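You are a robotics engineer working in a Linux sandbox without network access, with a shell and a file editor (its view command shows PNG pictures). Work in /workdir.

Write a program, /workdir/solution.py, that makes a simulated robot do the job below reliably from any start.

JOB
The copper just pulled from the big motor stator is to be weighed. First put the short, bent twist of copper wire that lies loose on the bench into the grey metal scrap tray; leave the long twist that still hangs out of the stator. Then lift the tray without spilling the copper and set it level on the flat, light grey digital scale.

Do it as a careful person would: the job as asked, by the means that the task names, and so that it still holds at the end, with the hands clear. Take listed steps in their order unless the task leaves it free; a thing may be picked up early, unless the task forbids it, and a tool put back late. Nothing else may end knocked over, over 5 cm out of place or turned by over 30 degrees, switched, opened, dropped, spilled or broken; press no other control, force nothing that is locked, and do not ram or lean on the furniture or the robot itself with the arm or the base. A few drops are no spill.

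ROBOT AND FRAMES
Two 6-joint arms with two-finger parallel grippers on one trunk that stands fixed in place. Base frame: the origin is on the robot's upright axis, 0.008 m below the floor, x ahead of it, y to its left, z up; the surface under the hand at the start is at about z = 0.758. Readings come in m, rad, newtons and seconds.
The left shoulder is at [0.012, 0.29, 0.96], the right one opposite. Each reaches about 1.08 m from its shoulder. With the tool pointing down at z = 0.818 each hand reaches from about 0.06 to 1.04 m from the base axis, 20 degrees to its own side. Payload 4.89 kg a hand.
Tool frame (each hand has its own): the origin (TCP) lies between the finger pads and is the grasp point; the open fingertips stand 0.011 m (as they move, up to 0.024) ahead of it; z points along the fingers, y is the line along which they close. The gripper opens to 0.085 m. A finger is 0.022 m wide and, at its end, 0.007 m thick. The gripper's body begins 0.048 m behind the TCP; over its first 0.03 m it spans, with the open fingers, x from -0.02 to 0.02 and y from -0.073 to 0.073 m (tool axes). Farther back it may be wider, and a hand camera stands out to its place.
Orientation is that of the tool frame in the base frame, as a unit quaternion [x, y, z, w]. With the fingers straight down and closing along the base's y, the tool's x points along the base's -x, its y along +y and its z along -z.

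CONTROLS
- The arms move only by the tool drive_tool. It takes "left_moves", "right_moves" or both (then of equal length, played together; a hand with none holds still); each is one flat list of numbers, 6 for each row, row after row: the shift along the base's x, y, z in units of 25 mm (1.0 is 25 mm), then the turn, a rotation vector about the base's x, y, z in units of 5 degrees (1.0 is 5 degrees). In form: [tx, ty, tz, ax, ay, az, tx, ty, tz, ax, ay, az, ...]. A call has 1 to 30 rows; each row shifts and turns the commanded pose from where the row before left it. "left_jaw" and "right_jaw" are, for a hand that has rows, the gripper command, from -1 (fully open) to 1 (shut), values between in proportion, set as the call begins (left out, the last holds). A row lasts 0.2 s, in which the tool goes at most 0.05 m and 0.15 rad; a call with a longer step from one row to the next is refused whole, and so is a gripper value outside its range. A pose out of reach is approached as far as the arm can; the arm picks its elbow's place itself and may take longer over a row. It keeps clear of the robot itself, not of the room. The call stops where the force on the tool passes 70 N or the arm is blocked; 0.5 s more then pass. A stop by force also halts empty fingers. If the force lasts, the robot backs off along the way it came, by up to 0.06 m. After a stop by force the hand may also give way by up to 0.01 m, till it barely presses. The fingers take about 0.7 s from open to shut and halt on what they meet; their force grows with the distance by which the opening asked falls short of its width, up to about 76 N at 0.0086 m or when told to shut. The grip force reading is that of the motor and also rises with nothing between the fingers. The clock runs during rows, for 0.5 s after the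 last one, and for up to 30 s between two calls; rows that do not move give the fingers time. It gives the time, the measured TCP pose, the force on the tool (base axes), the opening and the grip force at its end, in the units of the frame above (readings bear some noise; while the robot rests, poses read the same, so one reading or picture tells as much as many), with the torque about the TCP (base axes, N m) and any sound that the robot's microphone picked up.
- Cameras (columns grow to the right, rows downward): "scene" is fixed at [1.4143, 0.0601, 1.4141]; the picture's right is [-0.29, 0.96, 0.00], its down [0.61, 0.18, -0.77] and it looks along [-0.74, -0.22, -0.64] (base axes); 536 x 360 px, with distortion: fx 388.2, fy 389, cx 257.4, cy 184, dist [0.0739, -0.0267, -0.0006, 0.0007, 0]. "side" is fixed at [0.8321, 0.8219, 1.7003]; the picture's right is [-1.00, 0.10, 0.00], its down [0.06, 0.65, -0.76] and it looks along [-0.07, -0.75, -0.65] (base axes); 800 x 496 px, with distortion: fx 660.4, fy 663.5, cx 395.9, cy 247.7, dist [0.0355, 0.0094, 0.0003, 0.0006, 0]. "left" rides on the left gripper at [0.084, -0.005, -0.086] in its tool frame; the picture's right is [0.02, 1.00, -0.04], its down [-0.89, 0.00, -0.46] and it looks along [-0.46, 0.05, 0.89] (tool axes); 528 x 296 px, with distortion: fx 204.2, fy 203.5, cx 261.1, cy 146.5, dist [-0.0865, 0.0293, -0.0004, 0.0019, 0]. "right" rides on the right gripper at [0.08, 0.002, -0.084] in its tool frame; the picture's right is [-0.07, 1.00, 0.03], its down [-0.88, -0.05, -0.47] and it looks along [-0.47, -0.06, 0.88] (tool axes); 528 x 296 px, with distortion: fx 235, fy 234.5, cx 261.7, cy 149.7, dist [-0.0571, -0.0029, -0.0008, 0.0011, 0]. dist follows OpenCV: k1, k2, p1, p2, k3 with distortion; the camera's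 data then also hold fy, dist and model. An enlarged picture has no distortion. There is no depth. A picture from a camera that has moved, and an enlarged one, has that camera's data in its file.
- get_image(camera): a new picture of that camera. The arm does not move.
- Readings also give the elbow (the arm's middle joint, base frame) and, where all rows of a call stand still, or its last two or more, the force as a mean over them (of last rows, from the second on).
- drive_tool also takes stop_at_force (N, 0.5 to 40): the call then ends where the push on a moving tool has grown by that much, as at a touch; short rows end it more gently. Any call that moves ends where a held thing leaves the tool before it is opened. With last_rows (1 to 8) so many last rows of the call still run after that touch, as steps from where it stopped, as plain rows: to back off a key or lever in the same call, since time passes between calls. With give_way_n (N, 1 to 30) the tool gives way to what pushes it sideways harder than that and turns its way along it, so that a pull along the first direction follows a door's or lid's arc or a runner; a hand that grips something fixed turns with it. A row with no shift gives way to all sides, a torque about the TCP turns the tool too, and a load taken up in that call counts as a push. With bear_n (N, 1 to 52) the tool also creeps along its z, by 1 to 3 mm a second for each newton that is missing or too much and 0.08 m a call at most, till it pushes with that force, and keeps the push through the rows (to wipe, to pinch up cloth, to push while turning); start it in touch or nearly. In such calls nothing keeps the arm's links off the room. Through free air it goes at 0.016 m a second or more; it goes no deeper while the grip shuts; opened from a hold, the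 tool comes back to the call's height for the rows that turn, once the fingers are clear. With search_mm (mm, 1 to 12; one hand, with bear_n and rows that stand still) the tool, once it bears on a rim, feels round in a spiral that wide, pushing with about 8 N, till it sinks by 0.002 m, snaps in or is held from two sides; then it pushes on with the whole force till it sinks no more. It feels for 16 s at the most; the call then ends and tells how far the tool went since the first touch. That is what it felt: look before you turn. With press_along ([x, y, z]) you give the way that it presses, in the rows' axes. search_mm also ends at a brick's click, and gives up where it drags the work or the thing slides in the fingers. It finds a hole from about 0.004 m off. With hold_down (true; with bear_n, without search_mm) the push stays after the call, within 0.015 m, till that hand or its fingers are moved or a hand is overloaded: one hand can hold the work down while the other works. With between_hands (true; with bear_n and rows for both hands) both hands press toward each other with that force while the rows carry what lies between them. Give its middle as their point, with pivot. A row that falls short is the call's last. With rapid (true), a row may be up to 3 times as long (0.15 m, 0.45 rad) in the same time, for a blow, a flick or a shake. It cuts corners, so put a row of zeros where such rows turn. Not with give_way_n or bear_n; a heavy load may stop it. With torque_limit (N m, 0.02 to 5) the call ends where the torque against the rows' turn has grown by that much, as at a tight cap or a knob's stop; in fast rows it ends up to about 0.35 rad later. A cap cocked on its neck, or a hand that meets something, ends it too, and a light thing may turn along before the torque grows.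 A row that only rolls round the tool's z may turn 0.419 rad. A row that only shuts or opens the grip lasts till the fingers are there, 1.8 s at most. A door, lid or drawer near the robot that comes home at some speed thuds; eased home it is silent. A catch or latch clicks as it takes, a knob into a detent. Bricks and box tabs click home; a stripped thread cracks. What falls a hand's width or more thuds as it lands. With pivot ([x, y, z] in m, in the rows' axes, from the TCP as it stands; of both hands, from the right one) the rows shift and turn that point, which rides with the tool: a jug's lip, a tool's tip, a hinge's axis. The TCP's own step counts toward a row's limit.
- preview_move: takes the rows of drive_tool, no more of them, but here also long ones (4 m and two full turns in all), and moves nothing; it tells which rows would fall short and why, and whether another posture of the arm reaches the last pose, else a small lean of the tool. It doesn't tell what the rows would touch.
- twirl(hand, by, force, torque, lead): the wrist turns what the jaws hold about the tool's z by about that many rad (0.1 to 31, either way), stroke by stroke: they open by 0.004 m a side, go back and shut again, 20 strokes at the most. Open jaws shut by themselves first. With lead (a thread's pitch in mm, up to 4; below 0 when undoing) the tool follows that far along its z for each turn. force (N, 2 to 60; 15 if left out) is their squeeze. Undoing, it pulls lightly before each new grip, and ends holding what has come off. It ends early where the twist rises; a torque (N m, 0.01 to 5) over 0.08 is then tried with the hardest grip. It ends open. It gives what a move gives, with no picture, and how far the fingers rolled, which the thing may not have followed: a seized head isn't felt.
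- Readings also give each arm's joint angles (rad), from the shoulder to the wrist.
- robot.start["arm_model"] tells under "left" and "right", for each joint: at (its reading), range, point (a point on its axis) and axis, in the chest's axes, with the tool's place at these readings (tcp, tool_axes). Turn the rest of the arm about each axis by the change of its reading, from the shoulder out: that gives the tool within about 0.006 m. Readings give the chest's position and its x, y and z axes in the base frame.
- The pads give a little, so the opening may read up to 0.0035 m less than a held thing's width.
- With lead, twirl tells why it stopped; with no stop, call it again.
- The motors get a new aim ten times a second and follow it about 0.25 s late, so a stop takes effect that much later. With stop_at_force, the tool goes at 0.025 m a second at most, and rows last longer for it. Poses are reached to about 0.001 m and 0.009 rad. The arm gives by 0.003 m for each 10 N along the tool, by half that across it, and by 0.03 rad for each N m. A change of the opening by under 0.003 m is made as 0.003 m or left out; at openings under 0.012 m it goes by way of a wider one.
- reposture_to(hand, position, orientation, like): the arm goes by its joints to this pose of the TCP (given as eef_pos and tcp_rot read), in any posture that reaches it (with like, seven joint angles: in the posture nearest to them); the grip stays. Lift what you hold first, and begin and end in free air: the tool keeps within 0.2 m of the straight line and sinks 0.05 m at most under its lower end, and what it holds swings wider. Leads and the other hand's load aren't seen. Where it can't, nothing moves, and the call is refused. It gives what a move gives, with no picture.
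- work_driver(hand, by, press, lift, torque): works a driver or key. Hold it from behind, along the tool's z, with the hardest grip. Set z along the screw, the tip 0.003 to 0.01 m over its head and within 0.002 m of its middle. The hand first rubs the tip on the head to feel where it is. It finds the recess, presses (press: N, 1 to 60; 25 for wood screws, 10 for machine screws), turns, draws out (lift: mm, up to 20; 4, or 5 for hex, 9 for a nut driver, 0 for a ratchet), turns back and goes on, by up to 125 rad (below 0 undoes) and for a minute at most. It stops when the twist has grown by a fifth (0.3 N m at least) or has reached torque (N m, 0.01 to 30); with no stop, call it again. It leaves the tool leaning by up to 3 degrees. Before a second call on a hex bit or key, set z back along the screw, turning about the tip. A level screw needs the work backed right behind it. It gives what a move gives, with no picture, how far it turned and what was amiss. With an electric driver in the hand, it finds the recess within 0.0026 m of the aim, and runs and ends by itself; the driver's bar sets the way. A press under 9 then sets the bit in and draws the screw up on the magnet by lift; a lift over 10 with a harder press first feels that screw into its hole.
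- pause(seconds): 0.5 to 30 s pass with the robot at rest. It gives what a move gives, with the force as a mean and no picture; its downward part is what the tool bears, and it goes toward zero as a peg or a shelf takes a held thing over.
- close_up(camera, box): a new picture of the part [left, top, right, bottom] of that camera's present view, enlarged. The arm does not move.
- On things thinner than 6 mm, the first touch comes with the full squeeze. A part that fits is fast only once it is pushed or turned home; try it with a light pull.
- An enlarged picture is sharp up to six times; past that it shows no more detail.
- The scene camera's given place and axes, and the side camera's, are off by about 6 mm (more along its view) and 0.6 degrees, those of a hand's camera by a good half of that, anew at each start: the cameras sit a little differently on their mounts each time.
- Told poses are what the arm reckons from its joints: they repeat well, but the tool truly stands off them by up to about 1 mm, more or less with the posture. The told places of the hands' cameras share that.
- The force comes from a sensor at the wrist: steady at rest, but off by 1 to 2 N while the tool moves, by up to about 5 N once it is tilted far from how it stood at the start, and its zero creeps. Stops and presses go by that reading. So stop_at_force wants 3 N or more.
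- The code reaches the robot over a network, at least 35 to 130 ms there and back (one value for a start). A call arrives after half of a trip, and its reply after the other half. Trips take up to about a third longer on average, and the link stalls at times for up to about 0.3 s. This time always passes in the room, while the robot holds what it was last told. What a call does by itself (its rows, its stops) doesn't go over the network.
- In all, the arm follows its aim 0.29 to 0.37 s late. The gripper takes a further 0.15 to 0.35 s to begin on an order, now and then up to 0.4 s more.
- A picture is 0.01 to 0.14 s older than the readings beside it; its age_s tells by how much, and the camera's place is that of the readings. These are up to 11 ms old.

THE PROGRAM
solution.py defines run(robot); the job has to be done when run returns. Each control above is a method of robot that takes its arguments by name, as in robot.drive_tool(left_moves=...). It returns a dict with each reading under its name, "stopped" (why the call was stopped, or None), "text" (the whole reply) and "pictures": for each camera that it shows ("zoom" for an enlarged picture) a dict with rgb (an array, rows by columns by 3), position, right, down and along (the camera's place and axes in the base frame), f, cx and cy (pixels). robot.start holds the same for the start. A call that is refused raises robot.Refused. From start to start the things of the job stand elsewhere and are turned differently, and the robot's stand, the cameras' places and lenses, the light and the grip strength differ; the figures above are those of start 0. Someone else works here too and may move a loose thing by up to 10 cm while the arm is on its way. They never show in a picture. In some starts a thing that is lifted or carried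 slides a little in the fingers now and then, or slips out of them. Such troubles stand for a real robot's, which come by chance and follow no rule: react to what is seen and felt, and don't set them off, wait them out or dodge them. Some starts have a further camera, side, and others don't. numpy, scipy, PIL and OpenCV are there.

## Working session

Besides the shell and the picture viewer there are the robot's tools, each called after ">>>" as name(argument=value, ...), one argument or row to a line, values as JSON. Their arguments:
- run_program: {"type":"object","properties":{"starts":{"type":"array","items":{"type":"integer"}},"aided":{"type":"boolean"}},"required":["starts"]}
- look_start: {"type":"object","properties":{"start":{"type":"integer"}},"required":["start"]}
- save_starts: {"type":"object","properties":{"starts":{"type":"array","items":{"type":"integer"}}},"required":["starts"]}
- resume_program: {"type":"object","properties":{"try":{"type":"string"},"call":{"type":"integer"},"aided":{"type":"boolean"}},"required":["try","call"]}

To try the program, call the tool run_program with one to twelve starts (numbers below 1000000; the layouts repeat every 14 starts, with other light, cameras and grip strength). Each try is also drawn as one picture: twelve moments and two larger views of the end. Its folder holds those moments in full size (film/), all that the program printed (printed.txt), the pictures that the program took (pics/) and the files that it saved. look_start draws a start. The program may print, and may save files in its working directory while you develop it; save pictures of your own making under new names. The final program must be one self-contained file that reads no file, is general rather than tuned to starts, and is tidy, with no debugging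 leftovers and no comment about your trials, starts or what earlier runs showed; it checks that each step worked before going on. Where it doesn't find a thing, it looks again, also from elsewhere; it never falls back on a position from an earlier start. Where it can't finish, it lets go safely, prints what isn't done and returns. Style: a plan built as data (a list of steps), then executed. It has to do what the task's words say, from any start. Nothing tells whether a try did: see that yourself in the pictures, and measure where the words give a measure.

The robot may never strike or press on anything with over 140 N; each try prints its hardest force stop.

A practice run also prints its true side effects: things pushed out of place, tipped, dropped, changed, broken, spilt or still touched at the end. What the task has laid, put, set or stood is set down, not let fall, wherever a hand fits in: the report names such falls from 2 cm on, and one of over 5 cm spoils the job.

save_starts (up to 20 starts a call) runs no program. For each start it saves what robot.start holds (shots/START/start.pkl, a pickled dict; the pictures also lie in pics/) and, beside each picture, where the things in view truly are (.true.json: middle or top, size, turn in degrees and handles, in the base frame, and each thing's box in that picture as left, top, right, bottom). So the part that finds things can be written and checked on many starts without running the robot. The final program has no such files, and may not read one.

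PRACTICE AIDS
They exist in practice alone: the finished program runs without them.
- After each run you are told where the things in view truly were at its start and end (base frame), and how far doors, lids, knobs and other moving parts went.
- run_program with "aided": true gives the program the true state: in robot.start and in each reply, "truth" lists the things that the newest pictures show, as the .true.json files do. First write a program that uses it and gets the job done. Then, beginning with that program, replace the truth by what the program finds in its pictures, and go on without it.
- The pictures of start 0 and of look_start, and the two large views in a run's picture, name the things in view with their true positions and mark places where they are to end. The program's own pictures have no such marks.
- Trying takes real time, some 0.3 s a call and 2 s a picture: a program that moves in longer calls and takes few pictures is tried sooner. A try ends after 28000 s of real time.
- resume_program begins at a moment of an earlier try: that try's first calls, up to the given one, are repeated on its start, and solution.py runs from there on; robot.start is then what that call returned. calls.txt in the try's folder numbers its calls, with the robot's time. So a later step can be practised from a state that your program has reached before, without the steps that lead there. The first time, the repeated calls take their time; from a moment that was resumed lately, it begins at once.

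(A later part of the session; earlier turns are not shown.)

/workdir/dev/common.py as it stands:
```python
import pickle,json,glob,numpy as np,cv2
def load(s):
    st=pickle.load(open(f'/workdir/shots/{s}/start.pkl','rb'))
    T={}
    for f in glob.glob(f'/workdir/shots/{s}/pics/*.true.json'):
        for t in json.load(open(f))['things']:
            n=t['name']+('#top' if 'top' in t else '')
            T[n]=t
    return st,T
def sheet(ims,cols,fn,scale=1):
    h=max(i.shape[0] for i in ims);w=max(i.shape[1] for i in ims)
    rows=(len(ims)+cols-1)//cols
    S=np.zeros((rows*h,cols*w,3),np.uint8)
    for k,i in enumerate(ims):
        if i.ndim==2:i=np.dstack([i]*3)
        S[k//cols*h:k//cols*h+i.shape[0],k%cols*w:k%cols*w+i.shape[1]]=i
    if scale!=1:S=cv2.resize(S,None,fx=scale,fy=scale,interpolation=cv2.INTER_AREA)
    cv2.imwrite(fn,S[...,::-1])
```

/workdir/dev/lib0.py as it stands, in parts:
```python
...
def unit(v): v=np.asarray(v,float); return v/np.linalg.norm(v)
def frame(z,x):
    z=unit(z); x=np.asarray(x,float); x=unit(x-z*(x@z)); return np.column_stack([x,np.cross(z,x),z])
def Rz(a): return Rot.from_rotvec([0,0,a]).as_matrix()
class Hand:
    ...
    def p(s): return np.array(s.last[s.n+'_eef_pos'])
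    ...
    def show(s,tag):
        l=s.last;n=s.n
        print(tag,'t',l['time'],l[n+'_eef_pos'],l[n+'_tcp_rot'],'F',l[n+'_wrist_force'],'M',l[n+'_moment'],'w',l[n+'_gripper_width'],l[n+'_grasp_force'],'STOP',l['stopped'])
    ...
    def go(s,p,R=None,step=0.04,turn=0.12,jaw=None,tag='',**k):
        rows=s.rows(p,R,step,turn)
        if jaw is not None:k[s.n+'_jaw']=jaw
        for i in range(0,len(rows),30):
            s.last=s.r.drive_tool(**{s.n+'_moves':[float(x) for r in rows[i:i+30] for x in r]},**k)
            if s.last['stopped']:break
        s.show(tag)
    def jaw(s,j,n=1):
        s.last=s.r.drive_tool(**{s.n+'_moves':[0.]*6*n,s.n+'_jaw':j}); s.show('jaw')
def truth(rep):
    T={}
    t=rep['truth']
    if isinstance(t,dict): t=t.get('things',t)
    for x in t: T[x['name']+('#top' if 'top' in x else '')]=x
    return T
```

>>> run_program(
  starts=[0],
  aided=true,
)

```text
start 0: the program ran to its end; ended at 61 s after 44 calls; force stops 0; side effects: none; picture: runs/003_start0/film.png
truly, at the start (base frame, m): pulled copper coil middle [0.865, -0.352, 0.766]; copper scrap tray top [0.955, -0.086, 0.76], turned -137.0 degrees; copper scrap tray middle [0.955, -0.086, 0.785], turned -137.0 degrees; scrap scale pan top [0.585, -0.365, 0.776], turned -46.0 degrees; scrap scale middle [0.572, -0.378, 0.767], turned -46.0 degrees; scrap scale tare button middle [0.549, -0.477, 0.777], slid to -0.0 (shut 0.0, open 0.002); steel bar middle [0.758, -0.395, 0.763], turned -59.0 degrees; half drawn copper coil middle [0.819, -0.542, 0.793]; flat screwdriver middle [0.591, -0.542, 0.77], turned 16.0 degrees; burnt copper coil middle [1.041, -0.484, 1.017]; burnt copper coil middle [1.023, -0.559, 1.004]; 21 mm shim ring middle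 [0.568, -0.647, 0.759], turned -93.0 degrees; burnt copper coil middle [1.001, -0.602, 0.955]; motor stator middle [1.031, -0.526, 0.967], turned -108.0 degrees; burnt copper coil middle [1.053, -0.433, 0.981]; press lever middle [0.316, -0.603, 0.937], turned to -0.0 degrees (shut 0.0, open 100.0)
truly, at the end (base frame, m): pulled copper coil middle [0.593, -0.365, 0.79]; copper scrap tray top [0.6, -0.361, 0.781], turned -137.0 degrees; copper scrap tray middle [0.601, -0.36, 0.806], turned -137.0 degrees; scrap scale pan top [0.585, -0.365, 0.776], turned -46.0 degrees; scrap scale middle [0.572, -0.378, 0.767], turned -46.0 degrees; flat screwdriver middle [0.591, -0.542, 0.77], turned 16.0 degrees; steel bar middle [0.758, -0.395, 0.763], turned -59.0 degrees; press lever middle [0.316, -0.603, 0.937], turned to -0.0 degrees (shut 0.0, open 100.0); bolt and nut middle [0.383, -0.613, 0.766], turned -164.0 degrees; rubber sealing ring middle [0.461, -0.634, 0.761], turned -137.0 degrees; bolt and nut middle [0.403, -0.646, 0.778], turned 19.0 degrees; bolt and nut middle [0.417, -0.68, 0.766], turned -154.0 degrees; half drawn copper coil middle [0.819, -0.542, 0.793]
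truly, parts that move: scrap scale tare button slides from 0 (shut) to 2 (open) mm: -0 at the start, -0 to -0 on the way, -0 at the end; press lever turns from 0 (shut) to 100 (open) degrees: -0 at the start, -0 to -0 on the way, -0 at the end
 F [0.0, 0.5, -13.5] M [1.04, 0.92, -0.01] w 0.0032 72.2 STOP None
{'name': 'copper scrap tray', 'centre': [0.956, -0.088, 0.845], 'size': [0.343, 0.253, 0.055], 'yaw': -137.0, 'tilt': 5, 'foot_top_z': [0.805, 0.886]}
hold t 41.0 [0.8704, 0.0028, 0.8391] [-0.368, 0.924, -0.014, 0.1] F [0.1, 0.8, -13.4] M [1.0, 0.94, -0.02] w 0.0032 70.9 STOP None
{'name': 'copper scrap tray', 'centre': [0.956, -0.088, 0.845], 'size': [0.343, 0.253, 0.055], 'yaw': -137.0, 'tilt': 5, 'foot_top_z': [0.805, 0.886]}
out t 42.4 [0.8366, 0.0392, 0.8393] [-0.37, 0.923, -0.016, 0.1] F [0.4, 0.2, -12.6] M [1.1, 1.02, 0.01] w 0.0032 71.6 STOP None
along t 47.7 [0.5079, -0.2661, 0.8391] [-0.37, 0.923, -0.015, 0.1] F [0.2, -0.4, -12.9] M [1.15, 0.97, 0.03] w 0.0032 71.5 STOP None
{'name': 'copper scrap tray', 'centre': [0.594, -0.357, 0.846], 'size': [0.343, 0.253, 0.055], 'yaw': -137.0, 'tilt': 5, 'foot_top_z': [0.805, 0.887]}
down t 48.6 [0.508, -0.2663, 0.8355] [-0.37, 0.923, -0.016, 0.1] F [0.1, 0.3, -12.2] M [1.06, 1.0, 0.0] w 0.0032 71.3 STOP None
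down t 49.5 [0.5083, -0.2657, 0.8318] [-0.37, 0.923, -0.016, 0.1] F [0.2, 0.4, -12.9] M [1.04, 1.0, -0.01] w 0.0032 72.1 STOP None
down t 51.2 [0.5085, -0.2668, 0.8274] [-0.37, 0.923, -0.016, 0.1] F [0.2, 0.0, -13.0] M [1.1, 0.96, 0.0] w 0.0032 71.8 STOP None
down t 52.0 [0.5085, -0.2663, 0.8239] [-0.37, 0.923, -0.016, 0.1] F [0.9, 0.3, -13.1] M [1.05, 1.06, 0.0] w 0.0032 71.3 STOP None
down t 52.9 [0.5087, -0.2667, 0.8202] [-0.37, 0.923, -0.016, 0.1] F [-0.6, -0.2, -12.8] M [1.12, 0.88, 0.01] w 0.0032 71.0 STOP None
down t 53.8 [0.5082, -0.2668, 0.8159] [-0.37, 0.923, -0.016, 0.1] F [0.5, 0.5, -14.1] M [1.03, 0.98, 0.02] w 0.0032 71.2 STOP None
down t 54.6 [0.5085, -0.2666, 0.812] [-0.37, 0.923, -0.016, 0.1] F [1.0, 0.2, -13.1] M [1.05, 1.09, 0.01] w 0.0032 72.0 STOP None
down t 55.5 [0.5088, -0.267, 0.8081] [-0.37, 0.923, -0.016, 0.1] F [0.0, -0.5, -12.3] M [1.19, 0.96, 0.03] w 0.0032 71.2 STOP None
down t 56.4 [0.5088, -0.2666, 0.805] [-0.37, 0.923, -0.016, 0.102] F [0.1, -0.4, -10.5] M [1.15, 0.86, 0.03] w 0.0032 71.5 STOP None
jaw t 59.3 [0.5087, -0.2672, 0.8047] [-0.37, 0.923, -0.017, 0.102] F [0.5, -1.5, 1.2] M [-0.15, -0.09, -0.03] w 0.03 1.9 STOP None
away t 60.5 [0.4885, -0.2709, 0.9017] [-0.37, 0.923, -0.016, 0.102] F [0.5, -0.2, -1.9] M [0.05, -0.02, 0.01] w 0.03 0.1 STOP None
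{'name': 'copper scrap tray', 'centre': [0.601, -0.36, 0.806], 'size': [0.343, 0.253, 0.055], 'yaw': -137.0, 'tilt': 2, 'foot_top_z': [0.773, 0.839]}
```

```bash
cd /workdir/runs/003_start0; head -19 printed.txt; cd /workdir/dev; python3 -c "
from common import *
f=sorted(glob.glob('/workdir/runs/003_start0/pics/*.png'));f=[x for x in f if '000_' not in x];print(len(f))
f=f[:7]+f[-2:]
sheet([cv2.resize(cv2.imread(x)[...,::-1],(528,310)) for x in f],3,'a.png')"
```

```text
above t 1.8 [0.7812, -0.3113, 1.0006] [-0.061, 0.983, -0.065, 0.159] F [0.3, 0.5, -0.8] M [-0.05, -0.05, -0.04] w 0.0432 0.0 STOP None
above2 t 3.5 [0.8381, -0.3312, 0.8322] [-0.06, 0.983, -0.064, 0.163] F [-0.8, 1.0, -1.1] M [-0.14, -0.2, -0.06] w 0.0432 0.1 STOP None
down t 6.5 [0.8559, -0.3352, 0.7861] [-0.06, 0.983, -0.064, 0.164] F [-0.2, 0.6, -0.7] M [-0.09, -0.18, -0.04] w 0.0432 0.0 STOP stopped in row 2 (right hand): the force on the tool changed by as much as was asked; the commanded pose now lies on the row's line, as far along as the tool got
up t 7.3 [0.8549, -0.3357, 0.7885] [-0.06, 0.983, -0.064, 0.164] F [-0.6, 0.6, -1.5] M [-0.09, -0.21, -0.05] w 0.0432 0.2 STOP None
jaw t 9.7 [0.8553, -0.3357, 0.7899] [-0.059, 0.984, -0.062, 0.159] F [-0.4, -0.3, 0.5] M [-0.06, -0.22, -0.04] w 0.0152 62.9 STOP None
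lift t 11.0 [0.8361, -0.3299, 0.8087] [-0.063, 0.982, -0.064, 0.164] F [0.7, -0.9, -2.5] M [0.01, -0.14, -0.05] w 0.0152 61.5 STOP None
lift t 12.6 [0.7796, -0.311, 0.8784] [-0.061, 0.983, -0.066, 0.161] F [0.2, -0.3, -2.9] M [0.05, -0.09, -0.01] w 0.0152 60.9 STOP None
hold t 14.2 [0.7797, -0.311, 0.8782] [-0.061, 0.983, -0.066, 0.161] F [-0.1, -0.2, -3.0] M [0.04, -0.14, 0.0] w 0.0152 61.9 STOP None
over t 16.4 [0.9327, -0.1063, 0.8791] [-0.059, 0.983, -0.062, 0.161] F [0.5, -0.1, -3.0] M [0.0, -0.06, -0.04] w 0.0152 61.5 STOP None
down t 20.8 [0.9333, -0.1063, 0.7943] [-0.059, 0.983, -0.062, 0.162] F [-0.7, 0.5, -1.2] M [-0.03, -0.27, -0.01] w 0.0152 62.0 STOP stopped in row 3 (right hand): the force on the tool changed by as much as was asked; the commanded pose now lies on the row's line, as far along as the tool got
jaw t 22.7 [0.9333, -0.1063, 0.7942] [-0.059, 0.983, -0.062, 0.162] F [-0.8, 0.4, -1.8] M [-0.06, -0.22, -0.03] w 0.0424 0.0 STOP None
up t 23.9 [0.9323, -0.1062, 0.8932] [-0.064, 0.982, -0.065, 0.163] F [-0.9, -0.2, -1.6] M [0.02, -0.25, -0.01] w 0.042 0.0 STOP None
overwall t 25.9 [0.8543, -0.0005, 0.8787] [-0.368, 0.925, -0.017, 0.097] F [0.2, -0.3, -1.1] M [0.06, -0.03, 0.01] w 0.042 0.1 STOP None
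wall t 30.2 [0.8715, 0.0026, 0.79] [-0.37, 0.924, -0.017, 0.1] F [0.0, -0.3, -1.2] M [0.04, -0.06, 0.02] w 0.042 0.1 STOP None
zero t 31.7 [0.8716, 0.0027, 0.7902] [-0.37, 0.923, -0.016, 0.101] F [-0.1, -0.2, -1.1] M [0.04, -0.06, 0.02] w 0.042 0.1 STOP None
jaw t 34.0 [0.8705, 0.0033, 0.7896] [-0.368, 0.925, 0.009, 0.097] F [-5.9, -1.0, -0.7] M [1.9, 0.2, -0.13] w 0.0032 72.0 STOP None
lift t 35.9 [0.8704, 0.003, 0.8392] [-0.368, 0.924, -0.014, 0.1] F [0.2, 0.8, -13.4] M [0.98, 0.92, -0.02] w 0.0032 71.7 STOP None
hold t 38.4 [0.8704, 0.0028, 0.8391] [-0.368, 0.924, -0.014, 0.1] F [0.0, 0.5, -13.5] M [1.04, 0.92, -0.01] w 0.0032 72.2 STOP None
{'name': 'copper scrap tray', 'centre': [0.956, -0.088, 0.845], 'size': [0.343, 0.253, 0.055], 'yaw': -137.0, 'tilt': 5, 'foot_top_z': [0.805, 0.886]}
12
```

View /workdir/dev/a.png

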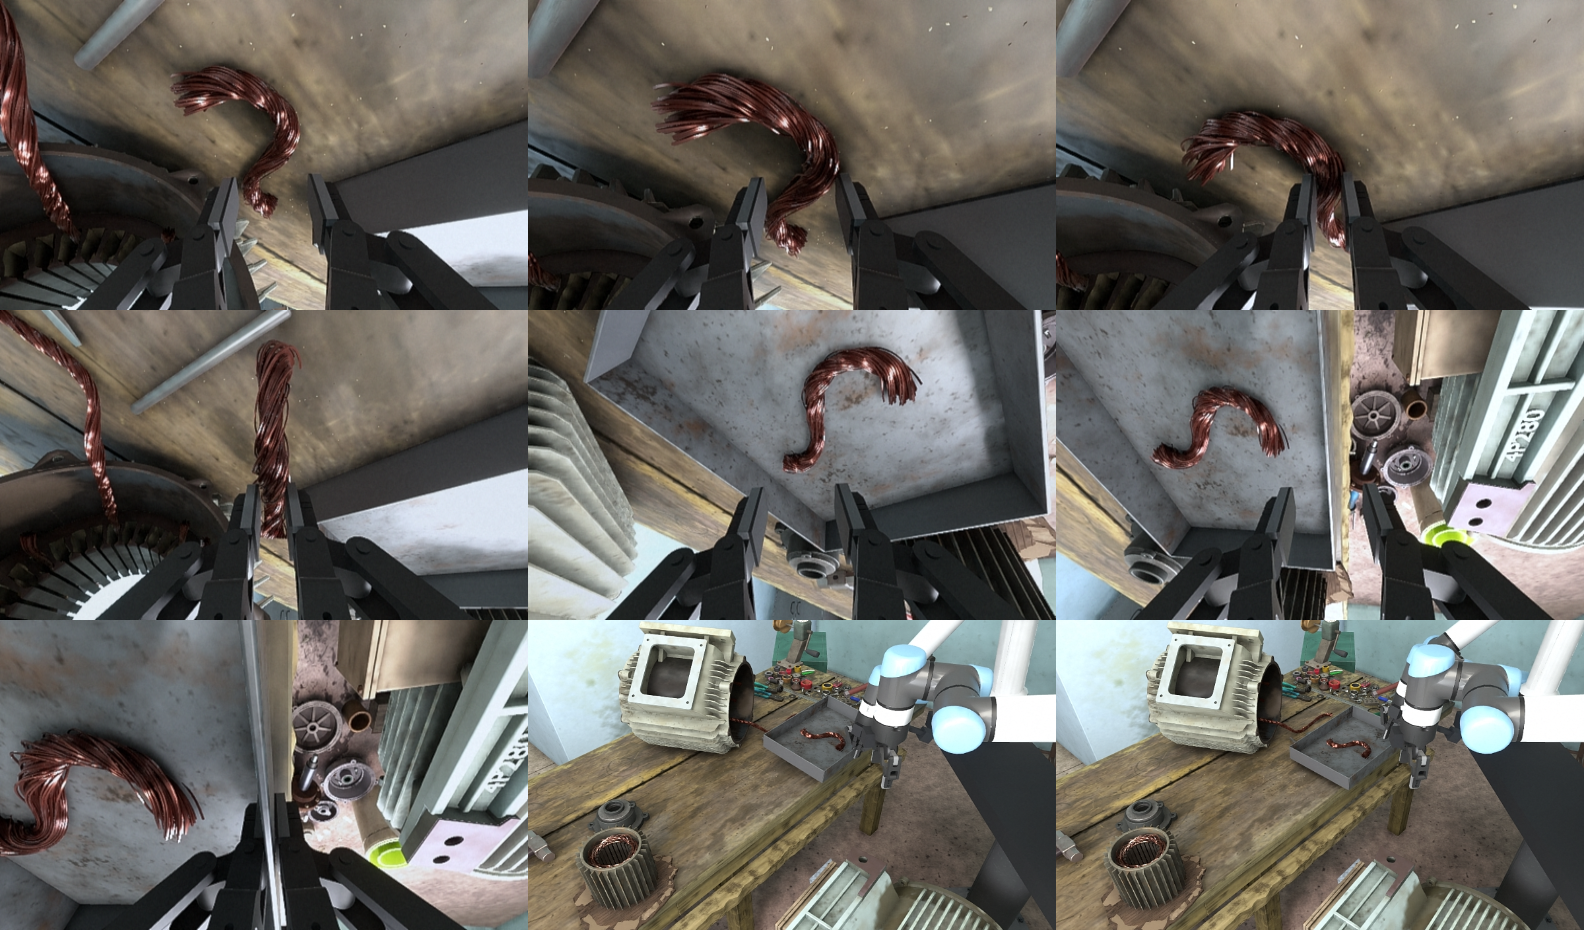

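```bash
cd /workdir; cat >> dev/lib0.py <<'E'
def proj(c,P):
    d=np.asarray(P,float)-c['position']; z=d@c['along']; x=d@c['right']/z; y=d@c['down']/z
    k=c.get('dist')
    if k is not None:
        r=x*x+y*y; g=1+k[0]*r+k[1]*r*r+k[4]*r**3
        x,y=x*g+2*k[2]*x*y+k[3]*(r+2*x*x),y*g+k[2]*(r+2*y*y)+2*k[3]*x*y
    return np.stack([c['f']*x+c['cx'],c.get('fy',c['f'])*y+c['cy']],-1)
def zoom(robot,cam,P,rad):
    c=robot.start['pictures'][cam]; q=proj(c,P); s=rad*c['f']/np.linalg.norm(np.asarray(P)-c['position']); H,W=c['rgb'].shape[:2]
    return robot.close_up(camera=cam,box=[int(max(0,q[0]-s)),int(max(0,q[1]-s*.6)),int(min(W,q[0]+s)),int(min(H,q[1]+s*.6))])
E
cp dev/lib0.py solution.py; cat >> solution.py <<'E'
def run(robot):
    T=truth(robot.start)
    h=Hand(robot,'right'); l=Hand(robot,'left')
    l.go([0.45,0.55,1.1]); 
    n=np.array([-0.951,0.309,0]); Z=np.array([0,0,1.])
    g=np.array([0.868,-0.341,0.766])
    a=np.radians(15)
    z=-n*np.sin(a)+np.array([0,0,-np.cos(a)])
    R=frame(z,n)
    def see():
        print(truth(zoom(robot,'side',h.p,0.14)).get('pulled copper coil'));robot.close_up(camera='right',box=[0,0,528,296])
    h.go(g-z*0.25,R,tag='above',jaw=0.0)
    h.go(g-z*0.07,R,tag='above2')
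    h.go(g+z*0.0,R,tag='down',stop_at_force=5)
    h.go(h.p+Z*0.003,R,tag='up')
    h.jaw(0.66,5)
    see()
    h.go(h.p+n*0.02+Z*0.02,R,step=0.01,tag='lift')
    see()
    h.go(h.p+n*0.06+Z*0.07,R,step=0.02,tag='lift')
    h.last=robot.pause(seconds=1);h.show('hold')
    see()
    c=np.array([0.955,-0.086,0.758]); u=np.array([-0.731,-0.682,0]); v=np.array([0.682,-0.731,0])
    q=c+u*0.03-v*0.0;q[2]=h.p[2]
    h.go(q,R,tag='over')
    h.go(q-Z*0.1,R,tag='down',stop_at_force=4)
    see()
    h.jaw(0.0,4)
    h.go(h.p+Z*0.1,R,tag='up')
    t=np.radians(15); z=-(Z*np.cos(t)+u*np.sin(t))
    R=frame(z,u)
    g=c-v*0.125+Z*0.036
    h.go(g-z*0.09,R,tag='overwall')
    h.go(g,R,tag='wall',stop_at_force=8)
    h.last=robot.pause(seconds=1);h.show('zero')
    h.jaw(1,5)
    h.go(g+Z*0.04,R,step=0.01,tag='lift')
    h.last=robot.pause(seconds=2);h.show('hold')
    print(truth(robot.get_image(camera='side'))['copper scrap tray'])
    Q=Rz(np.radians(-50)); pan=np.array([0.585,-0.365,0.758])
    e=pan+Q@(g-c)
    h.go(g+Z*0.04-v*0.04,R,step=0.02,tag='out')
    h.go(e+Z*0.04,Q@R,step=0.02,tag='along')
    print(truth(zoom(robot,'side',pan,0.3))['copper scrap tray'])
    for i in range(7):
        h.go(e+Z*(0.026-0.002*i),Q@R,tag='down')
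    h.jaw(0.3,5)
    h.go(h.p+Z*0.1,None,tag='away')
    print(truth(zoom(robot,'side',pan,0.3))['copper scrap tray'])
E
```

```text
(no output)
```

>>> run_program(
  starts=[0],
  aided=true,
)

```text
start 0: the program ran to its end; ended at 59 s after 41 calls; force stops 0; side effects: none; picture: runs/004_start0/film.png
truly, at the start (base frame, m): pulled copper coil middle [0.865, -0.352, 0.766]; copper scrap tray top [0.955, -0.086, 0.76], turned -137.0 degrees; copper scrap tray middle [0.955, -0.086, 0.785], turned -137.0 degrees; scrap scale pan top [0.585, -0.365, 0.776], turned -46.0 degrees; scrap scale middle [0.572, -0.378, 0.767], turned -46.0 degrees; scrap scale tare button middle [0.549, -0.477, 0.777], slid to -0.0 (shut 0.0, open 0.002); steel bar middle [0.758, -0.395, 0.763], turned -59.0 degrees; half drawn copper coil middle [0.819, -0.542, 0.793]; flat screwdriver middle [0.591, -0.542, 0.77], turned 16.0 degrees; burnt copper coil middle [1.041, -0.484, 1.017]; burnt copper coil middle [1.023, -0.559, 1.004]; 21 mm shim ring middle [0.568, -0.647, 0.759], turned -93.0 degrees; burnt copper coil middle [1.001, -0.602, 0.955]; motor stator middle [1.031, -0.526, 0.967], turned -108.0 degrees; burnt copper coil middle [1.053, -0.433, 0.981]; press lever middle [0.316, -0.603, 0.937], turned to -0.0 degrees (shut 0.0, open 100.0)
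truly, at the end (base frame, m): pulled copper coil middle [0.561, -0.406, 0.788]; copper scrap tray top [0.587, -0.367, 0.779], turned 173.0 degrees; copper scrap tray middle [0.587, -0.367, 0.804], turned 173.0 degrees; scrap scale pan top [0.585, -0.365, 0.776], turned -46.0 degrees; scrap scale middle [0.572, -0.378, 0.767], turned -46.0 degrees; steel bar middle [0.758, -0.395, 0.763], turned -59.0 degrees; scrap scale tare button middle [0.549, -0.477, 0.775], slid to 0.002 (shut 0.0, open 0.002); flat screwdriver middle [0.591, -0.542, 0.77], turned 16.0 degrees; half drawn copper coil middle [0.819, -0.542, 0.793]; 21 mm shim ring middle [0.568, -0.647, 0.759], turned -93.0 degrees; rubber sealing ring middle [0.461, -0.634, 0.761], turned -137.0 degrees
truly, parts that move: scrap scale tare button slides from 0 (shut) to 2 (open) mm: -0 at the start, -0 to 2 on the way, 2 at the end; press lever turns from 0 (shut) to 100 (open) degrees: -0 at the start, -0 to -0 on the way, -0 at the end
 F [0.5, -0.4, -0.8] M [0.08, 0.03, 0.02] w 0.0428 0.0 STOP None
zero t 35.7 [0.8698, 0.0052, 0.7933] [-0.362, 0.923, 0.049, 0.119] F [0.2, -0.6, -0.8] M [0.1, -0.02, 0.03] w 0.0428 0.1 STOP None
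jaw t 38.2 [0.8698, 0.0053, 0.7933] [-0.362, 0.923, 0.049, 0.119] F [0.4, -0.3, -0.9] M [0.16, -0.07, 0.08] w 0.0028 71.1 STOP None
lift t 39.9 [0.8695, 0.0053, 0.8334] [-0.363, 0.922, 0.054, 0.119] F [0.5, -0.2, -13.1] M [1.15, 0.93, 0.0] w 0.0032 71.6 STOP None
hold t 42.4 [0.8696, 0.0058, 0.8334] [-0.364, 0.922, 0.048, 0.119] F [0.6, -0.5, -12.8] M [1.2, 1.01, 0.03] w 0.0032 71.2 STOP None
{'name': 'copper scrap tray', 'centre': [0.955, -0.085, 0.823], 'size': [0.343, 0.253, 0.055], 'yaw': -137.0, 'tilt': 1, 'foot_top_z': [0.793, 0.853]}
out t 43.5 [0.8418, 0.0341, 0.8343] [-0.364, 0.922, 0.048, 0.123] F [-0.2, -1.1, -12.9] M [1.27, 0.89, 0.01] w 0.0032 71.3 STOP None
along t 49.0 [0.6014, -0.2414, 0.8347] [0.063, 0.989, -0.007, 0.131] F [-0.3, -0.2, -12.7] M [1.49, -0.29, -0.02] w 0.0032 71.8 STOP None
{'name': 'copper scrap tray', 'centre': [0.587, -0.365, 0.824], 'size': [0.343, 0.253, 0.055], 'yaw': 173.0, 'tilt': 1, 'foot_top_z': [0.792, 0.856]}
down t 50.0 [0.6009, -0.2404, 0.8204] [0.062, 0.99, -0.01, 0.129] F [0.5, 1.6, -12.8] M [1.27, -0.18, -0.05] w 0.0032 71.6 STOP None
down t 50.8 [0.5999, -0.2413, 0.8183] [0.057, 0.99, -0.01, 0.129] F [0.3, 0.5, -12.4] M [1.3, -0.15, -0.03] w 0.0032 72.1 STOP None
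down t 51.7 [0.6004, -0.2408, 0.8161] [0.061, 0.989, -0.013, 0.131] F [-0.2, 0.1, -10.9] M [0.94, -0.14, -0.04] w 0.0032 71.2 STOP None
down t 52.6 [0.5996, -0.2408, 0.8146] [0.06, 0.99, -0.014, 0.129] F [0.8, 0.1, -8.4] M [0.6, 0.06, 0.05] w 0.0028 71.4 STOP None
down t 53.4 [0.5998, -0.241, 0.8126] [0.061, 0.99, -0.015, 0.13] F [0.9, 0.2, -6.5] M [-0.04, 0.21, -0.01] w 0.0028 71.1 STOP None
down t 54.3 [0.5999, -0.2412, 0.8122] [0.059, 0.99, -0.011, 0.128] F [0.7, 0.5, 0.1] M [-0.14, 0.22, -0.17] w 0.0028 71.1 STOP None
down t 55.1 [0.6001, -0.2412, 0.8122] [0.06, 0.99, -0.01, 0.128] F [-2.8, -0.9, 11.4] M [-0.4, 0.56, -0.04] w 0.0028 71.8 STOP None
jaw t 57.6 [0.6005, -0.2413, 0.8054] [0.063, 0.988, 0.016, 0.137] F [-1.3, 0.8, 4.0] M [-0.07, -0.04, -0.02] w 0.03 0.1 STOP None
away t 58.9 [0.6007, -0.2415, 0.9034] [0.063, 0.988, 0.017, 0.137] F [-0.4, 0.0, -1.5] M [0.01, -0.15, -0.03] w 0.03 0.0 STOP None
{'name': 'copper scrap tray', 'centre': [0.587, -0.367, 0.804], 'size': [0.343, 0.253, 0.055], 'yaw': 173.0, 'tilt': 0, 'foot_top_z': [0.776, 0.832]}
```

```bash
cd /workdir/runs/004_start0; head -22 printed.txt | cut -c1-230; cd /workdir/dev; python3 -c "
from common import *
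f=sorted(glob.glob('/workdir/runs/004_start0/pics/*zoom.png'));print(len(f))
f=f[:8]+f[-1:]
sheet([cv2.resize(cv2.imread(x)[...,::-1],(528,310)) for x in f],3,'a.png')"
```

```text
 t 3.1 [0.45, 0.5503, 1.1009] [0.0, 1.0, -0.002, 0.001] F [-0.4, -0.8, -0.1] M [0.12, -0.08, -0.01] w 0.0852 0.2 STOP None
above t 5.1 [0.8068, -0.321, 1.0074] [0.155, 0.979, -0.021, 0.129] F [0.3, -0.3, -1.0] M [0.02, -0.01, 0.0] w 0.0432 0.0 STOP None
above2 t 6.8 [0.8506, -0.3355, 0.8339] [0.155, 0.979, -0.021, 0.129] F [-0.6, -0.2, -1.3] M [0.02, -0.16, 0.01] w 0.0432 0.0 STOP None
down t 9.9 [0.8642, -0.3396, 0.7821] [0.155, 0.979, -0.021, 0.129] F [-0.1, 0.0, -0.7] M [-0.03, -0.14, 0.01] w 0.0432 0.1 STOP stopped in row 2 (right hand): the force on the tool changed by as much as was asked; the commanded po
up t 10.7 [0.864, -0.3396, 0.7852] [0.155, 0.979, -0.021, 0.129] F [-0.2, 0.6, -1.4] M [-0.09, -0.11, -0.03] w 0.0432 0.0 STOP None
jaw t 12.8 [0.8641, -0.3396, 0.7856] [0.155, 0.979, -0.021, 0.13] F [-0.1, 0.7, -0.5] M [-0.09, -0.19, -0.04] w 0.0168 18.6 STOP None
{'name': 'pulled copper coil', 'centre': [0.869, -0.356, 0.766], 'corners': [[0.94, -0.332, 0.766], [0.943, -0.312, 0.766], [0.815, -0.362, 0.767], [0.838, -0.414, 0.766]], 'top_z': 0.767}
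lift t 14.3 [0.8446, -0.3336, 0.805] [0.155, 0.98, -0.018, 0.125] F [-0.8, -0.2, -2.2] M [0.03, -0.18, 0.0] w 0.0168 18.1 STOP None
{'name': 'pulled copper coil', 'centre': [0.849, -0.349, 0.783], 'corners': [[0.921, -0.327, 0.79], [0.923, -0.307, 0.793], [0.796, -0.355, 0.78], [0.819, -0.407, 0.77]], 'top_z': 0.793}
lift t 16.0 [0.7874, -0.315, 0.875] [0.154, 0.979, -0.022, 0.13] F [-0.6, 0.7, -3.0] M [-0.08, -0.18, -0.04] w 0.0168 18.2 STOP None
hold t 17.6 [0.7876, -0.3148, 0.8751] [0.154, 0.979, -0.022, 0.13] F [-0.4, 0.8, -2.7] M [-0.08, -0.14, -0.04] w 0.0168 18.9 STOP None
{'name': 'pulled copper coil', 'centre': [0.792, -0.331, 0.853], 'corners': [[0.864, -0.308, 0.86], [0.866, -0.288, 0.864], [0.739, -0.337, 0.85], [0.762, -0.389, 0.841]], 'top_z': 0.864}
over t 19.8 [0.9333, -0.1061, 0.8746] [0.155, 0.979, -0.022, 0.129] F [-0.6, 0.5, -2.3] M [-0.07, -0.17, 0.0] w 0.0168 18.7 STOP None
down t 24.2 [0.934, -0.1064, 0.7886] [0.154, 0.979, -0.021, 0.131] F [-0.8, -0.1, -0.3] M [-0.03, -0.18, -0.02] w 0.0168 18.6 STOP stopped in row 3 (right hand): the force on the tool changed by as much as was asked; the commanded
{'name': 'pulled copper coil', 'centre': [0.938, -0.122, 0.769], 'corners': [[1.01, -0.099, 0.769], [1.012, -0.079, 0.769], [0.885, -0.129, 0.769], [0.908, -0.181, 0.769]], 'top_z': 0.769}
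jaw t 26.2 [0.934, -0.1065, 0.7886] [0.154, 0.979, -0.021, 0.131] F [-0.7, 0.2, -1.1] M [-0.03, -0.18, -0.01] w 0.0428 0.1 STOP None
up t 27.4 [0.9329, -0.1067, 0.8883] [0.155, 0.979, -0.016, 0.129] F [0.4, -0.4, -2.2] M [0.04, -0.06, 0.0] w 0.0428 0.1 STOP None
overwall t 29.9 [0.8531, -0.0106, 0.8816] [-0.363, 0.923, 0.045, 0.124] F [0.5, -0.3, -2.1] M [0.09, 0.0, 0.02] w 0.0428 0.0 STOP None
wall t 34.2 [0.8698, 0.0053, 0.7933] [-0.362, 0.923, 0.049, 0.119] F [0.5, -0.4, -0.8] M [0.08, 0.03, 0.02] w 0.0428 0.0 STOP None
zero t 35.7 [0.8698, 0.0052, 0.7933] [-0.362, 0.923, 0.049, 0.119] F [0.2, -0.6, -0.8] M [0.1, -0.02, 0.03] w 0.0428 0.1 STOP None
jaw t 38.2 [0.8698, 0.0053, 0.7933] [-0.362, 0.923, 0.049, 0.119] F [0.4, -0.3, -0.9] M [0.16, -0.07, 0.08] w 0.0028 71.1 STOP None
lift t 39.9 [0.8695, 0.0053, 0.8334] [-0.363, 0.922, 0.054, 0.119] F [0.5, -0.2, -13.1] M [1.15, 0.93, 0.0] w 0.0032 71.6 STOP None
10
```

View /workdir/dev/a.png

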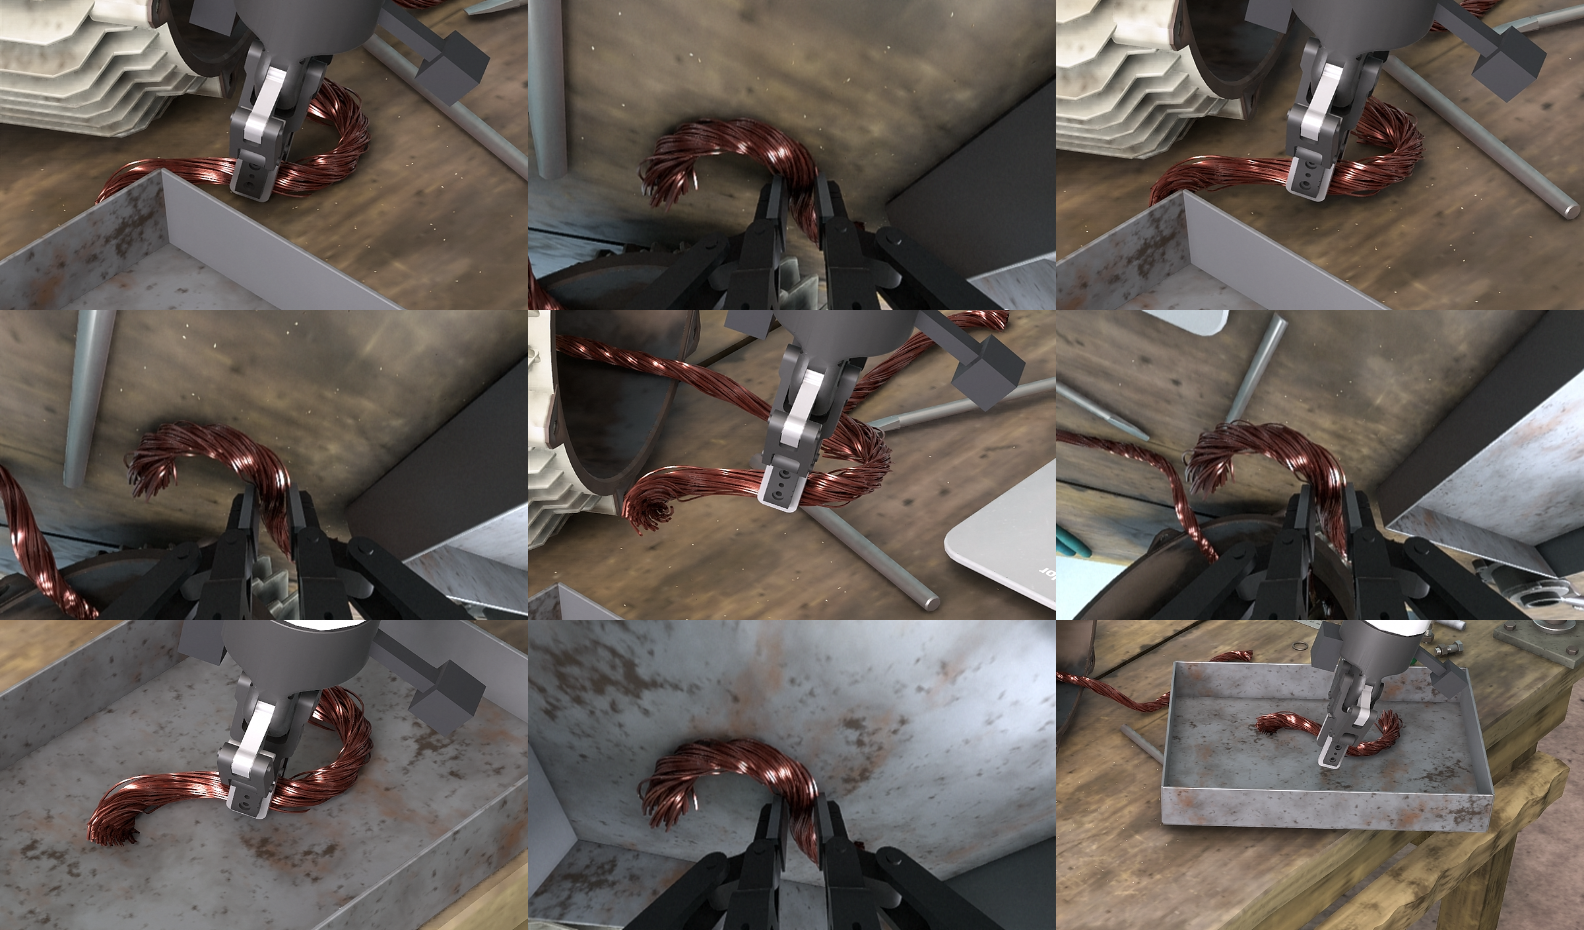

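```bash
cd /workdir/dev; cat >> common.py <<'E'
from lib0 import proj
def rect(c,z,x0,x1,y0,y1,res):
    xs=np.arange(x0,x1,res);ys=np.arange(y1,y0,-res);X,Y=np.meshgrid(xs,ys)
    q=proj(c,np.dstack([X,Y,np.full_like(X,z)])).astype(np.float32)
    return cv2.remap(c['rgb'],q[...,0],q[...,1],cv2.INTER_CUBIC)
def grid(im,x0,x1,y0,y1,res,step):
    for x in np.arange(np.ceil(x0/step)*step,x1,step):
        for y in np.arange(np.ceil(y0/step)*step,y1,step):
            cv2.circle(im,(int(round((x-x0)/res)),int(round((y1-y)/res))),1,(255,255,0),-1)
            cv2.putText(im,'%.2f'%y,(0,int((y1-y)/res)+4),0,0.35,(0,255,0))
        cv2.putText(im,'%.2f'%x,(int((x-x0)/res)-12,10),0,0.35,(0,255,0))
    return im
def loadpic(fn):
    c=json.load(open(fn[:-4]+'.json'));c={k:(np.array(v) if isinstance(v,list) else v) for k,v in c.items()};c['rgb']=np.ascontiguousarray(cv2.imread(fn)[...,::-1]);return c
E
python3 -c "
from common import *
ims=[]
for s,cam in [(10,'scene'),(3,'side')]:
    st,T=load(s);b=(-0.3,0.7,-0.9,0.9,0.002)
    i=rect(st['pictures'][cam],0.7975,*b); i=(255*(i/255.)**0.6).astype(np.uint8)
    ims.append(grid(i,*b,0.1))
c=loadpic('/workdir/runs/002_start0/pics/008_zoom.png');b=(0.78,0.98,-0.44,-0.28,0.0004)
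a=grid(rect(c,0.767,*b),*b,0.02)
st,T=load(8);b=(0.44,0.72,-0.62,-0.34,0.00056)
a2=grid(rect(st['pictures']['side'],0.76,*b),*b,0.04)
ims.append(np.vstack([a[:,:500],a2[:,:500]]))
sheet(ims,3,'a.png')
for s in range(14):
    st,T=load(s);t=T['copper scrap tray'];c=np.array(t['centre'][:2]);a=np.radians(t['yaw']);M=np.array([[np.cos(a),np.sin(a)],[-np.sin(a),np.cos(a)]])
    p=T['scrap scale pan#top'];print(s,(M@(p['top'][:2]-c)).round(3),(p['yaw']-t['yaw']-90),'robot',(M@-c).round(2),-t['yaw'])
"
```

```text
0 [ 0.461 -0.048] 1.0 robot [ 0.64 -0.71] 137.0
1 [ 0.465 -0.021] -11.0 robot [ 0.62 -0.71] 139.0
2 [ 0.465 -0.028] -3.0 robot [ 0.61 -0.74] 138.0
3 [ 0.482 -0.028] -14.0 robot [ 0.69 -0.75] 180.0
4 [ 0.468 -0.026] -6.0 robot [ 0.68 -0.69] 130.0
5 [ 0.466 -0.041] -3.0 robot [ 0.7  -0.73] 141.0
6 [ 0.467 -0.043] -1.0 robot [ 0.63 -0.76] 91.0
7 [ 0.482 -0.038] -1.0 robot [ 0.62 -0.74] 134.0
8 [ 0.461 -0.047] 7.0 robot [ 0.59 -0.78] 138.0
9 [ 0.464 -0.048] 5.0 robot [ 0.67 -0.74] 87.0
10 [ 0.459 -0.034] -13.0 robot [ 0.63 -0.76] 47.0
11 [ 0.47  -0.022] -16.0 robot [ 0.69 -0.75] 131.0
12 [ 0.465 -0.047] 5.0 robot [ 0.63 -0.74] 129.0
13 [ 0.462 -0.029] -10.0 robot [ 0.69 -0.73] 89.0
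```

View /workdir/dev/a.png

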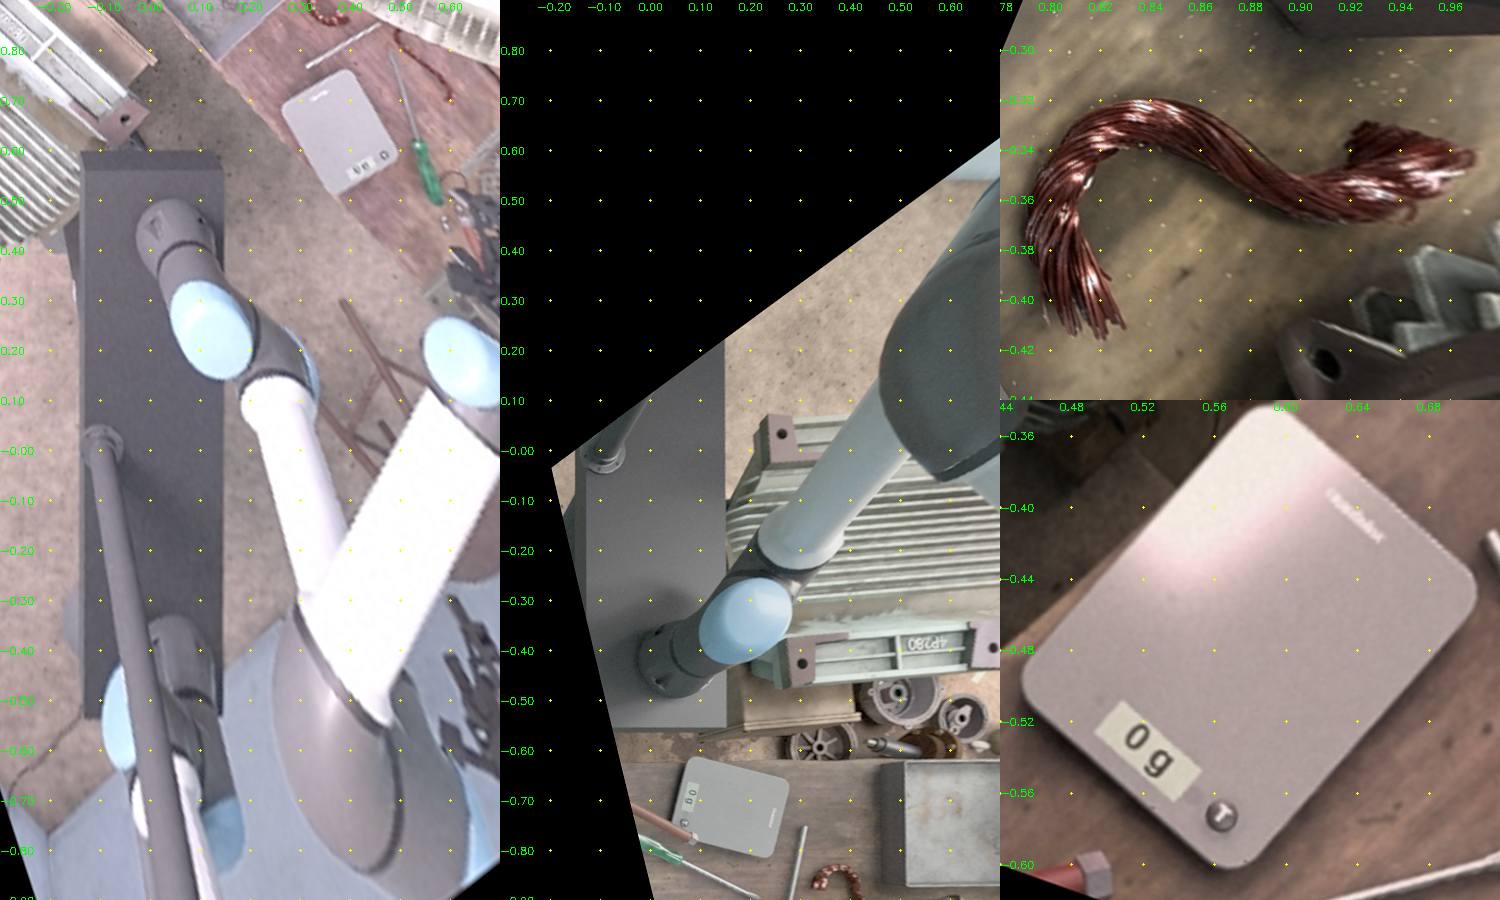

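```bash
cd /workdir; cp dev/lib0.py solution.py; cat >> solution.py <<'E'
def run(robot):
    h=Hand(robot,'right'); l=Hand(robot,'left')
    l.go([0.40,0.30,1.25])
    cam=robot.start['pictures']['side']['position']
    p=np.array([0.7,-0.2,1.05]); d=unit(cam-p-[0,0,0.08])
    x=unit(np.cross(d,[0,0,-1.])); z=np.cross(x,d)
    h.go(p,frame(z,x),jaw=0.0,tag='xz'); zoom(robot,'side',p-z*0.12,0.33)
    h.go(p,frame(z,d),jaw=0.0,tag='yz'); zoom(robot,'side',p-z*0.12,0.33)
    n=np.array([-0.951,0.309,0]); Z=np.array([0,0,1.])
    h.go([0.6,-0.38,1.08],frame(-Z*0.8-n*0.55,n),jaw=-1,tag='bore'); robot.close_up(camera='right',box=[0,0,528,296])
    h.go([0.68,-0.15,1.08],frame(-Z*0.8+unit([0.18,-0.32,0])*0.55,[-0.18,0.32,0]),jaw=-1,tag='bore'); robot.close_up(camera='right',box=[0,0,528,296])
    h.go([0.84,-0.27,1.03],frame(-Z,[-0.6,0.8,0]),jaw=-1,tag='tw'); robot.close_up(camera='right',box=[100,0,428,190])
    h.go([0.55,-0.33,1.05],frame(-Z,[-1,0,0]),jaw=-1,tag='tw')
    zoom(robot,'scene',[0.865,-0.352,0.766],0.13)
E
```

```text
(no output)
```

>>> run_program(
  starts=[0],
  aided=true,
)

```text
start 0: the program ran to its end; ended at 18 s after 13 calls; force stops 0; side effects: none; picture: runs/005_start0/film.png
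truly, at the start (base frame, m): pulled copper coil middle [0.865, -0.352, 0.766]; copper scrap tray top [0.955, -0.086, 0.76], turned -137.0 degrees; copper scrap tray middle [0.955, -0.086, 0.785], turned -137.0 degrees; scrap scale pan top [0.585, -0.365, 0.776], turned -46.0 degrees; scrap scale middle [0.572, -0.378, 0.767], turned -46.0 degrees; scrap scale tare button middle [0.549, -0.477, 0.777], slid to -0.0 (shut 0.0, open 0.002); steel bar middle [0.758, -0.395, 0.763], turned -59.0 degrees; half drawn copper coil middle [0.819, -0.542, 0.793]; flat screwdriver middle [0.591, -0.542, 0.77], turned 16.0 degrees; burnt copper coil middle [1.041, -0.484, 1.017]; burnt copper coil middle [1.023, -0.559, 1.004]; 21 mm shim ring middle [0.568, -0.647, 0.759], turned -93.0 degrees; burnt copper coil middle [1.001, -0.602, 0.955]; motor stator middle [1.031, -0.526, 0.967], turned -108.0 degrees; burnt copper coil middle [1.053, -0.433, 0.981]; press lever middle [0.316, -0.603, 0.937], turned to -0.0 degrees (shut 0.0, open 100.0)
truly, at the end (base frame, m): pulled copper coil middle [0.865, -0.352, 0.766]; copper scrap tray top [0.955, -0.086, 0.76], turned -137.0 degrees; copper scrap tray middle [0.955, -0.086, 0.785], turned -137.0 degrees; scrap scale pan top [0.585, -0.365, 0.776], turned -46.0 degrees; scrap scale middle [0.572, -0.378, 0.767], turned -46.0 degrees; scrap scale tare button middle [0.549, -0.477, 0.777], slid to -0.0 (shut 0.0, open 0.002); steel bar middle [0.758, -0.395, 0.763], turned -59.0 degrees; flat screwdriver middle [0.591, -0.542, 0.77], turned 16.0 degrees; press lever middle [0.316, -0.603, 0.937], turned to -0.0 degrees (shut 0.0, open 100.0); half drawn copper coil middle [0.819, -0.542, 0.793]; rubber sealing ring middle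 [0.461, -0.634, 0.761], turned -137.0 degrees; 21 mm shim ring middle [0.568, -0.647, 0.759], turned -93.0 degrees; bolt and nut middle [0.383, -0.613, 0.766], turned -164.0 degrees; bolt and nut middle [0.403, -0.646, 0.778], turned 19.0 degrees
truly, parts that move: scrap scale tare button slides from 0 (shut) to 2 (open) mm: -0 at the start, -0 to -0 on the way, -0 at the end; press lever turns from 0 (shut) to 100 (open) degrees: -0 at the start, -0 to -0 on the way, -0 at the end
 t 2.3 [0.3998, 0.2998, 1.2503] [0.0, 1.0, -0.002, 0.002] F [0.1, -0.2, 0.7] M [0.04, 0.01, -0.01] w 0.0852 0.2 STOP None
xz t 4.2 [0.6998, -0.1995, 1.05] [0.062, 0.967, 0.247, 0.015] F [0.7, -0.7, -0.9] M [0.19, 0.08, 0.03] w 0.0432 0.0 STOP None
yz t 7.7 [0.6999, -0.1999, 1.0502] [0.728, 0.639, 0.187, -0.163] F [0.6, -0.4, -1.3] M [0.17, 0.06, 0.03] w 0.0432 0.0 STOP None
bore t 11.4 [0.599, -0.3802, 1.0802] [0.149, 0.944, -0.044, 0.292] F [-1.1, -0.2, -1.8] M [0.02, -0.34, 0.0] w 0.0848 0.1 STOP None
bore t 13.7 [0.6804, -0.1491, 1.0801] [0.483, 0.824, -0.151, 0.256] F [-0.6, -0.3, -0.5] M [0.03, -0.18, 0.01] w 0.0848 0.0 STOP None
tw t 15.6 [0.8399, -0.2705, 1.03] [0.448, 0.894, 0.001, 0.0] F [-0.3, 0.4, -1.1] M [-0.04, -0.04, 0.01] w 0.0848 0.0 STOP None
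tw t 18.0 [0.5504, -0.3303, 1.0495] [-0.001, 1.0, 0.001, 0.002] F [-0.2, 0.1, -0.2] M [0.0, -0.04, 0.0] w 0.0848 0.1 STOP None
```

```bash
cd /workdir/dev; cat > m1.py <<'E'
from common import *
from lib0 import *
import re,ast
d=sorted(glob.glob('/workdir/runs/*_start0'))[-1]
f=sorted(glob.glob(d+'/pics/*zoom.png'));L=open(d+'/printed.txt').read().split('\n')
def plane(c,o,a,b,box):
    x0,x1,y0,y1,res=box
    X,Y=np.meshgrid(np.arange(x0,x1,res),np.arange(y1,y0,-res))
    q=proj(c,o+X[...,None]*a+Y[...,None]*b).astype(np.float32)
    return (255*(cv2.remap(c['rgb'],q[...,0],q[...,1],cv2.INTER_CUBIC)/255.)**0.6).astype(np.uint8)
ims=[]
for k in (0,1):
    l=[x for x in L if x.startswith(['xz','yz'][k])][0];v=re.findall(r'\[[^\]]*\]',l);p=np.array(ast.literal_eval(v[0]));R=Rot.from_quat(ast.literal_eval(v[1])).as_matrix()
    b=(-0.13,0.13,-0.04,0.22,0.0005);ims.append(grid(plane(loadpic(f[k]),p,R[:,k],-R[:,2],b),*b,0.02))
b=(0.76,0.98,-0.46,-0.24,0.00042);ims.append(grid(rect(loadpic(f[4]),0.766,*b),*b,0.02))
n=np.array([-0.951,0.309,0]);t=np.array([-0.309,-0.951,0])
for k in (2,3):
    b=(-0.26,0.26,-0.06,0.46,0.001);ims.append(grid(plane(loadpic(f[k]),np.array([0.86,-0.47,0.758]),t,np.array([0,0,1.]),b),*b,0.05))
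b=(0.76,0.98,-0.46,-0.24,0.00042);ims.append(grid(rect(loadpic(f[5]),0.766,*b),*b,0.02))
sheet(ims,3,'a.png')
E
python3 m1.py
```

```text
(no output)
```

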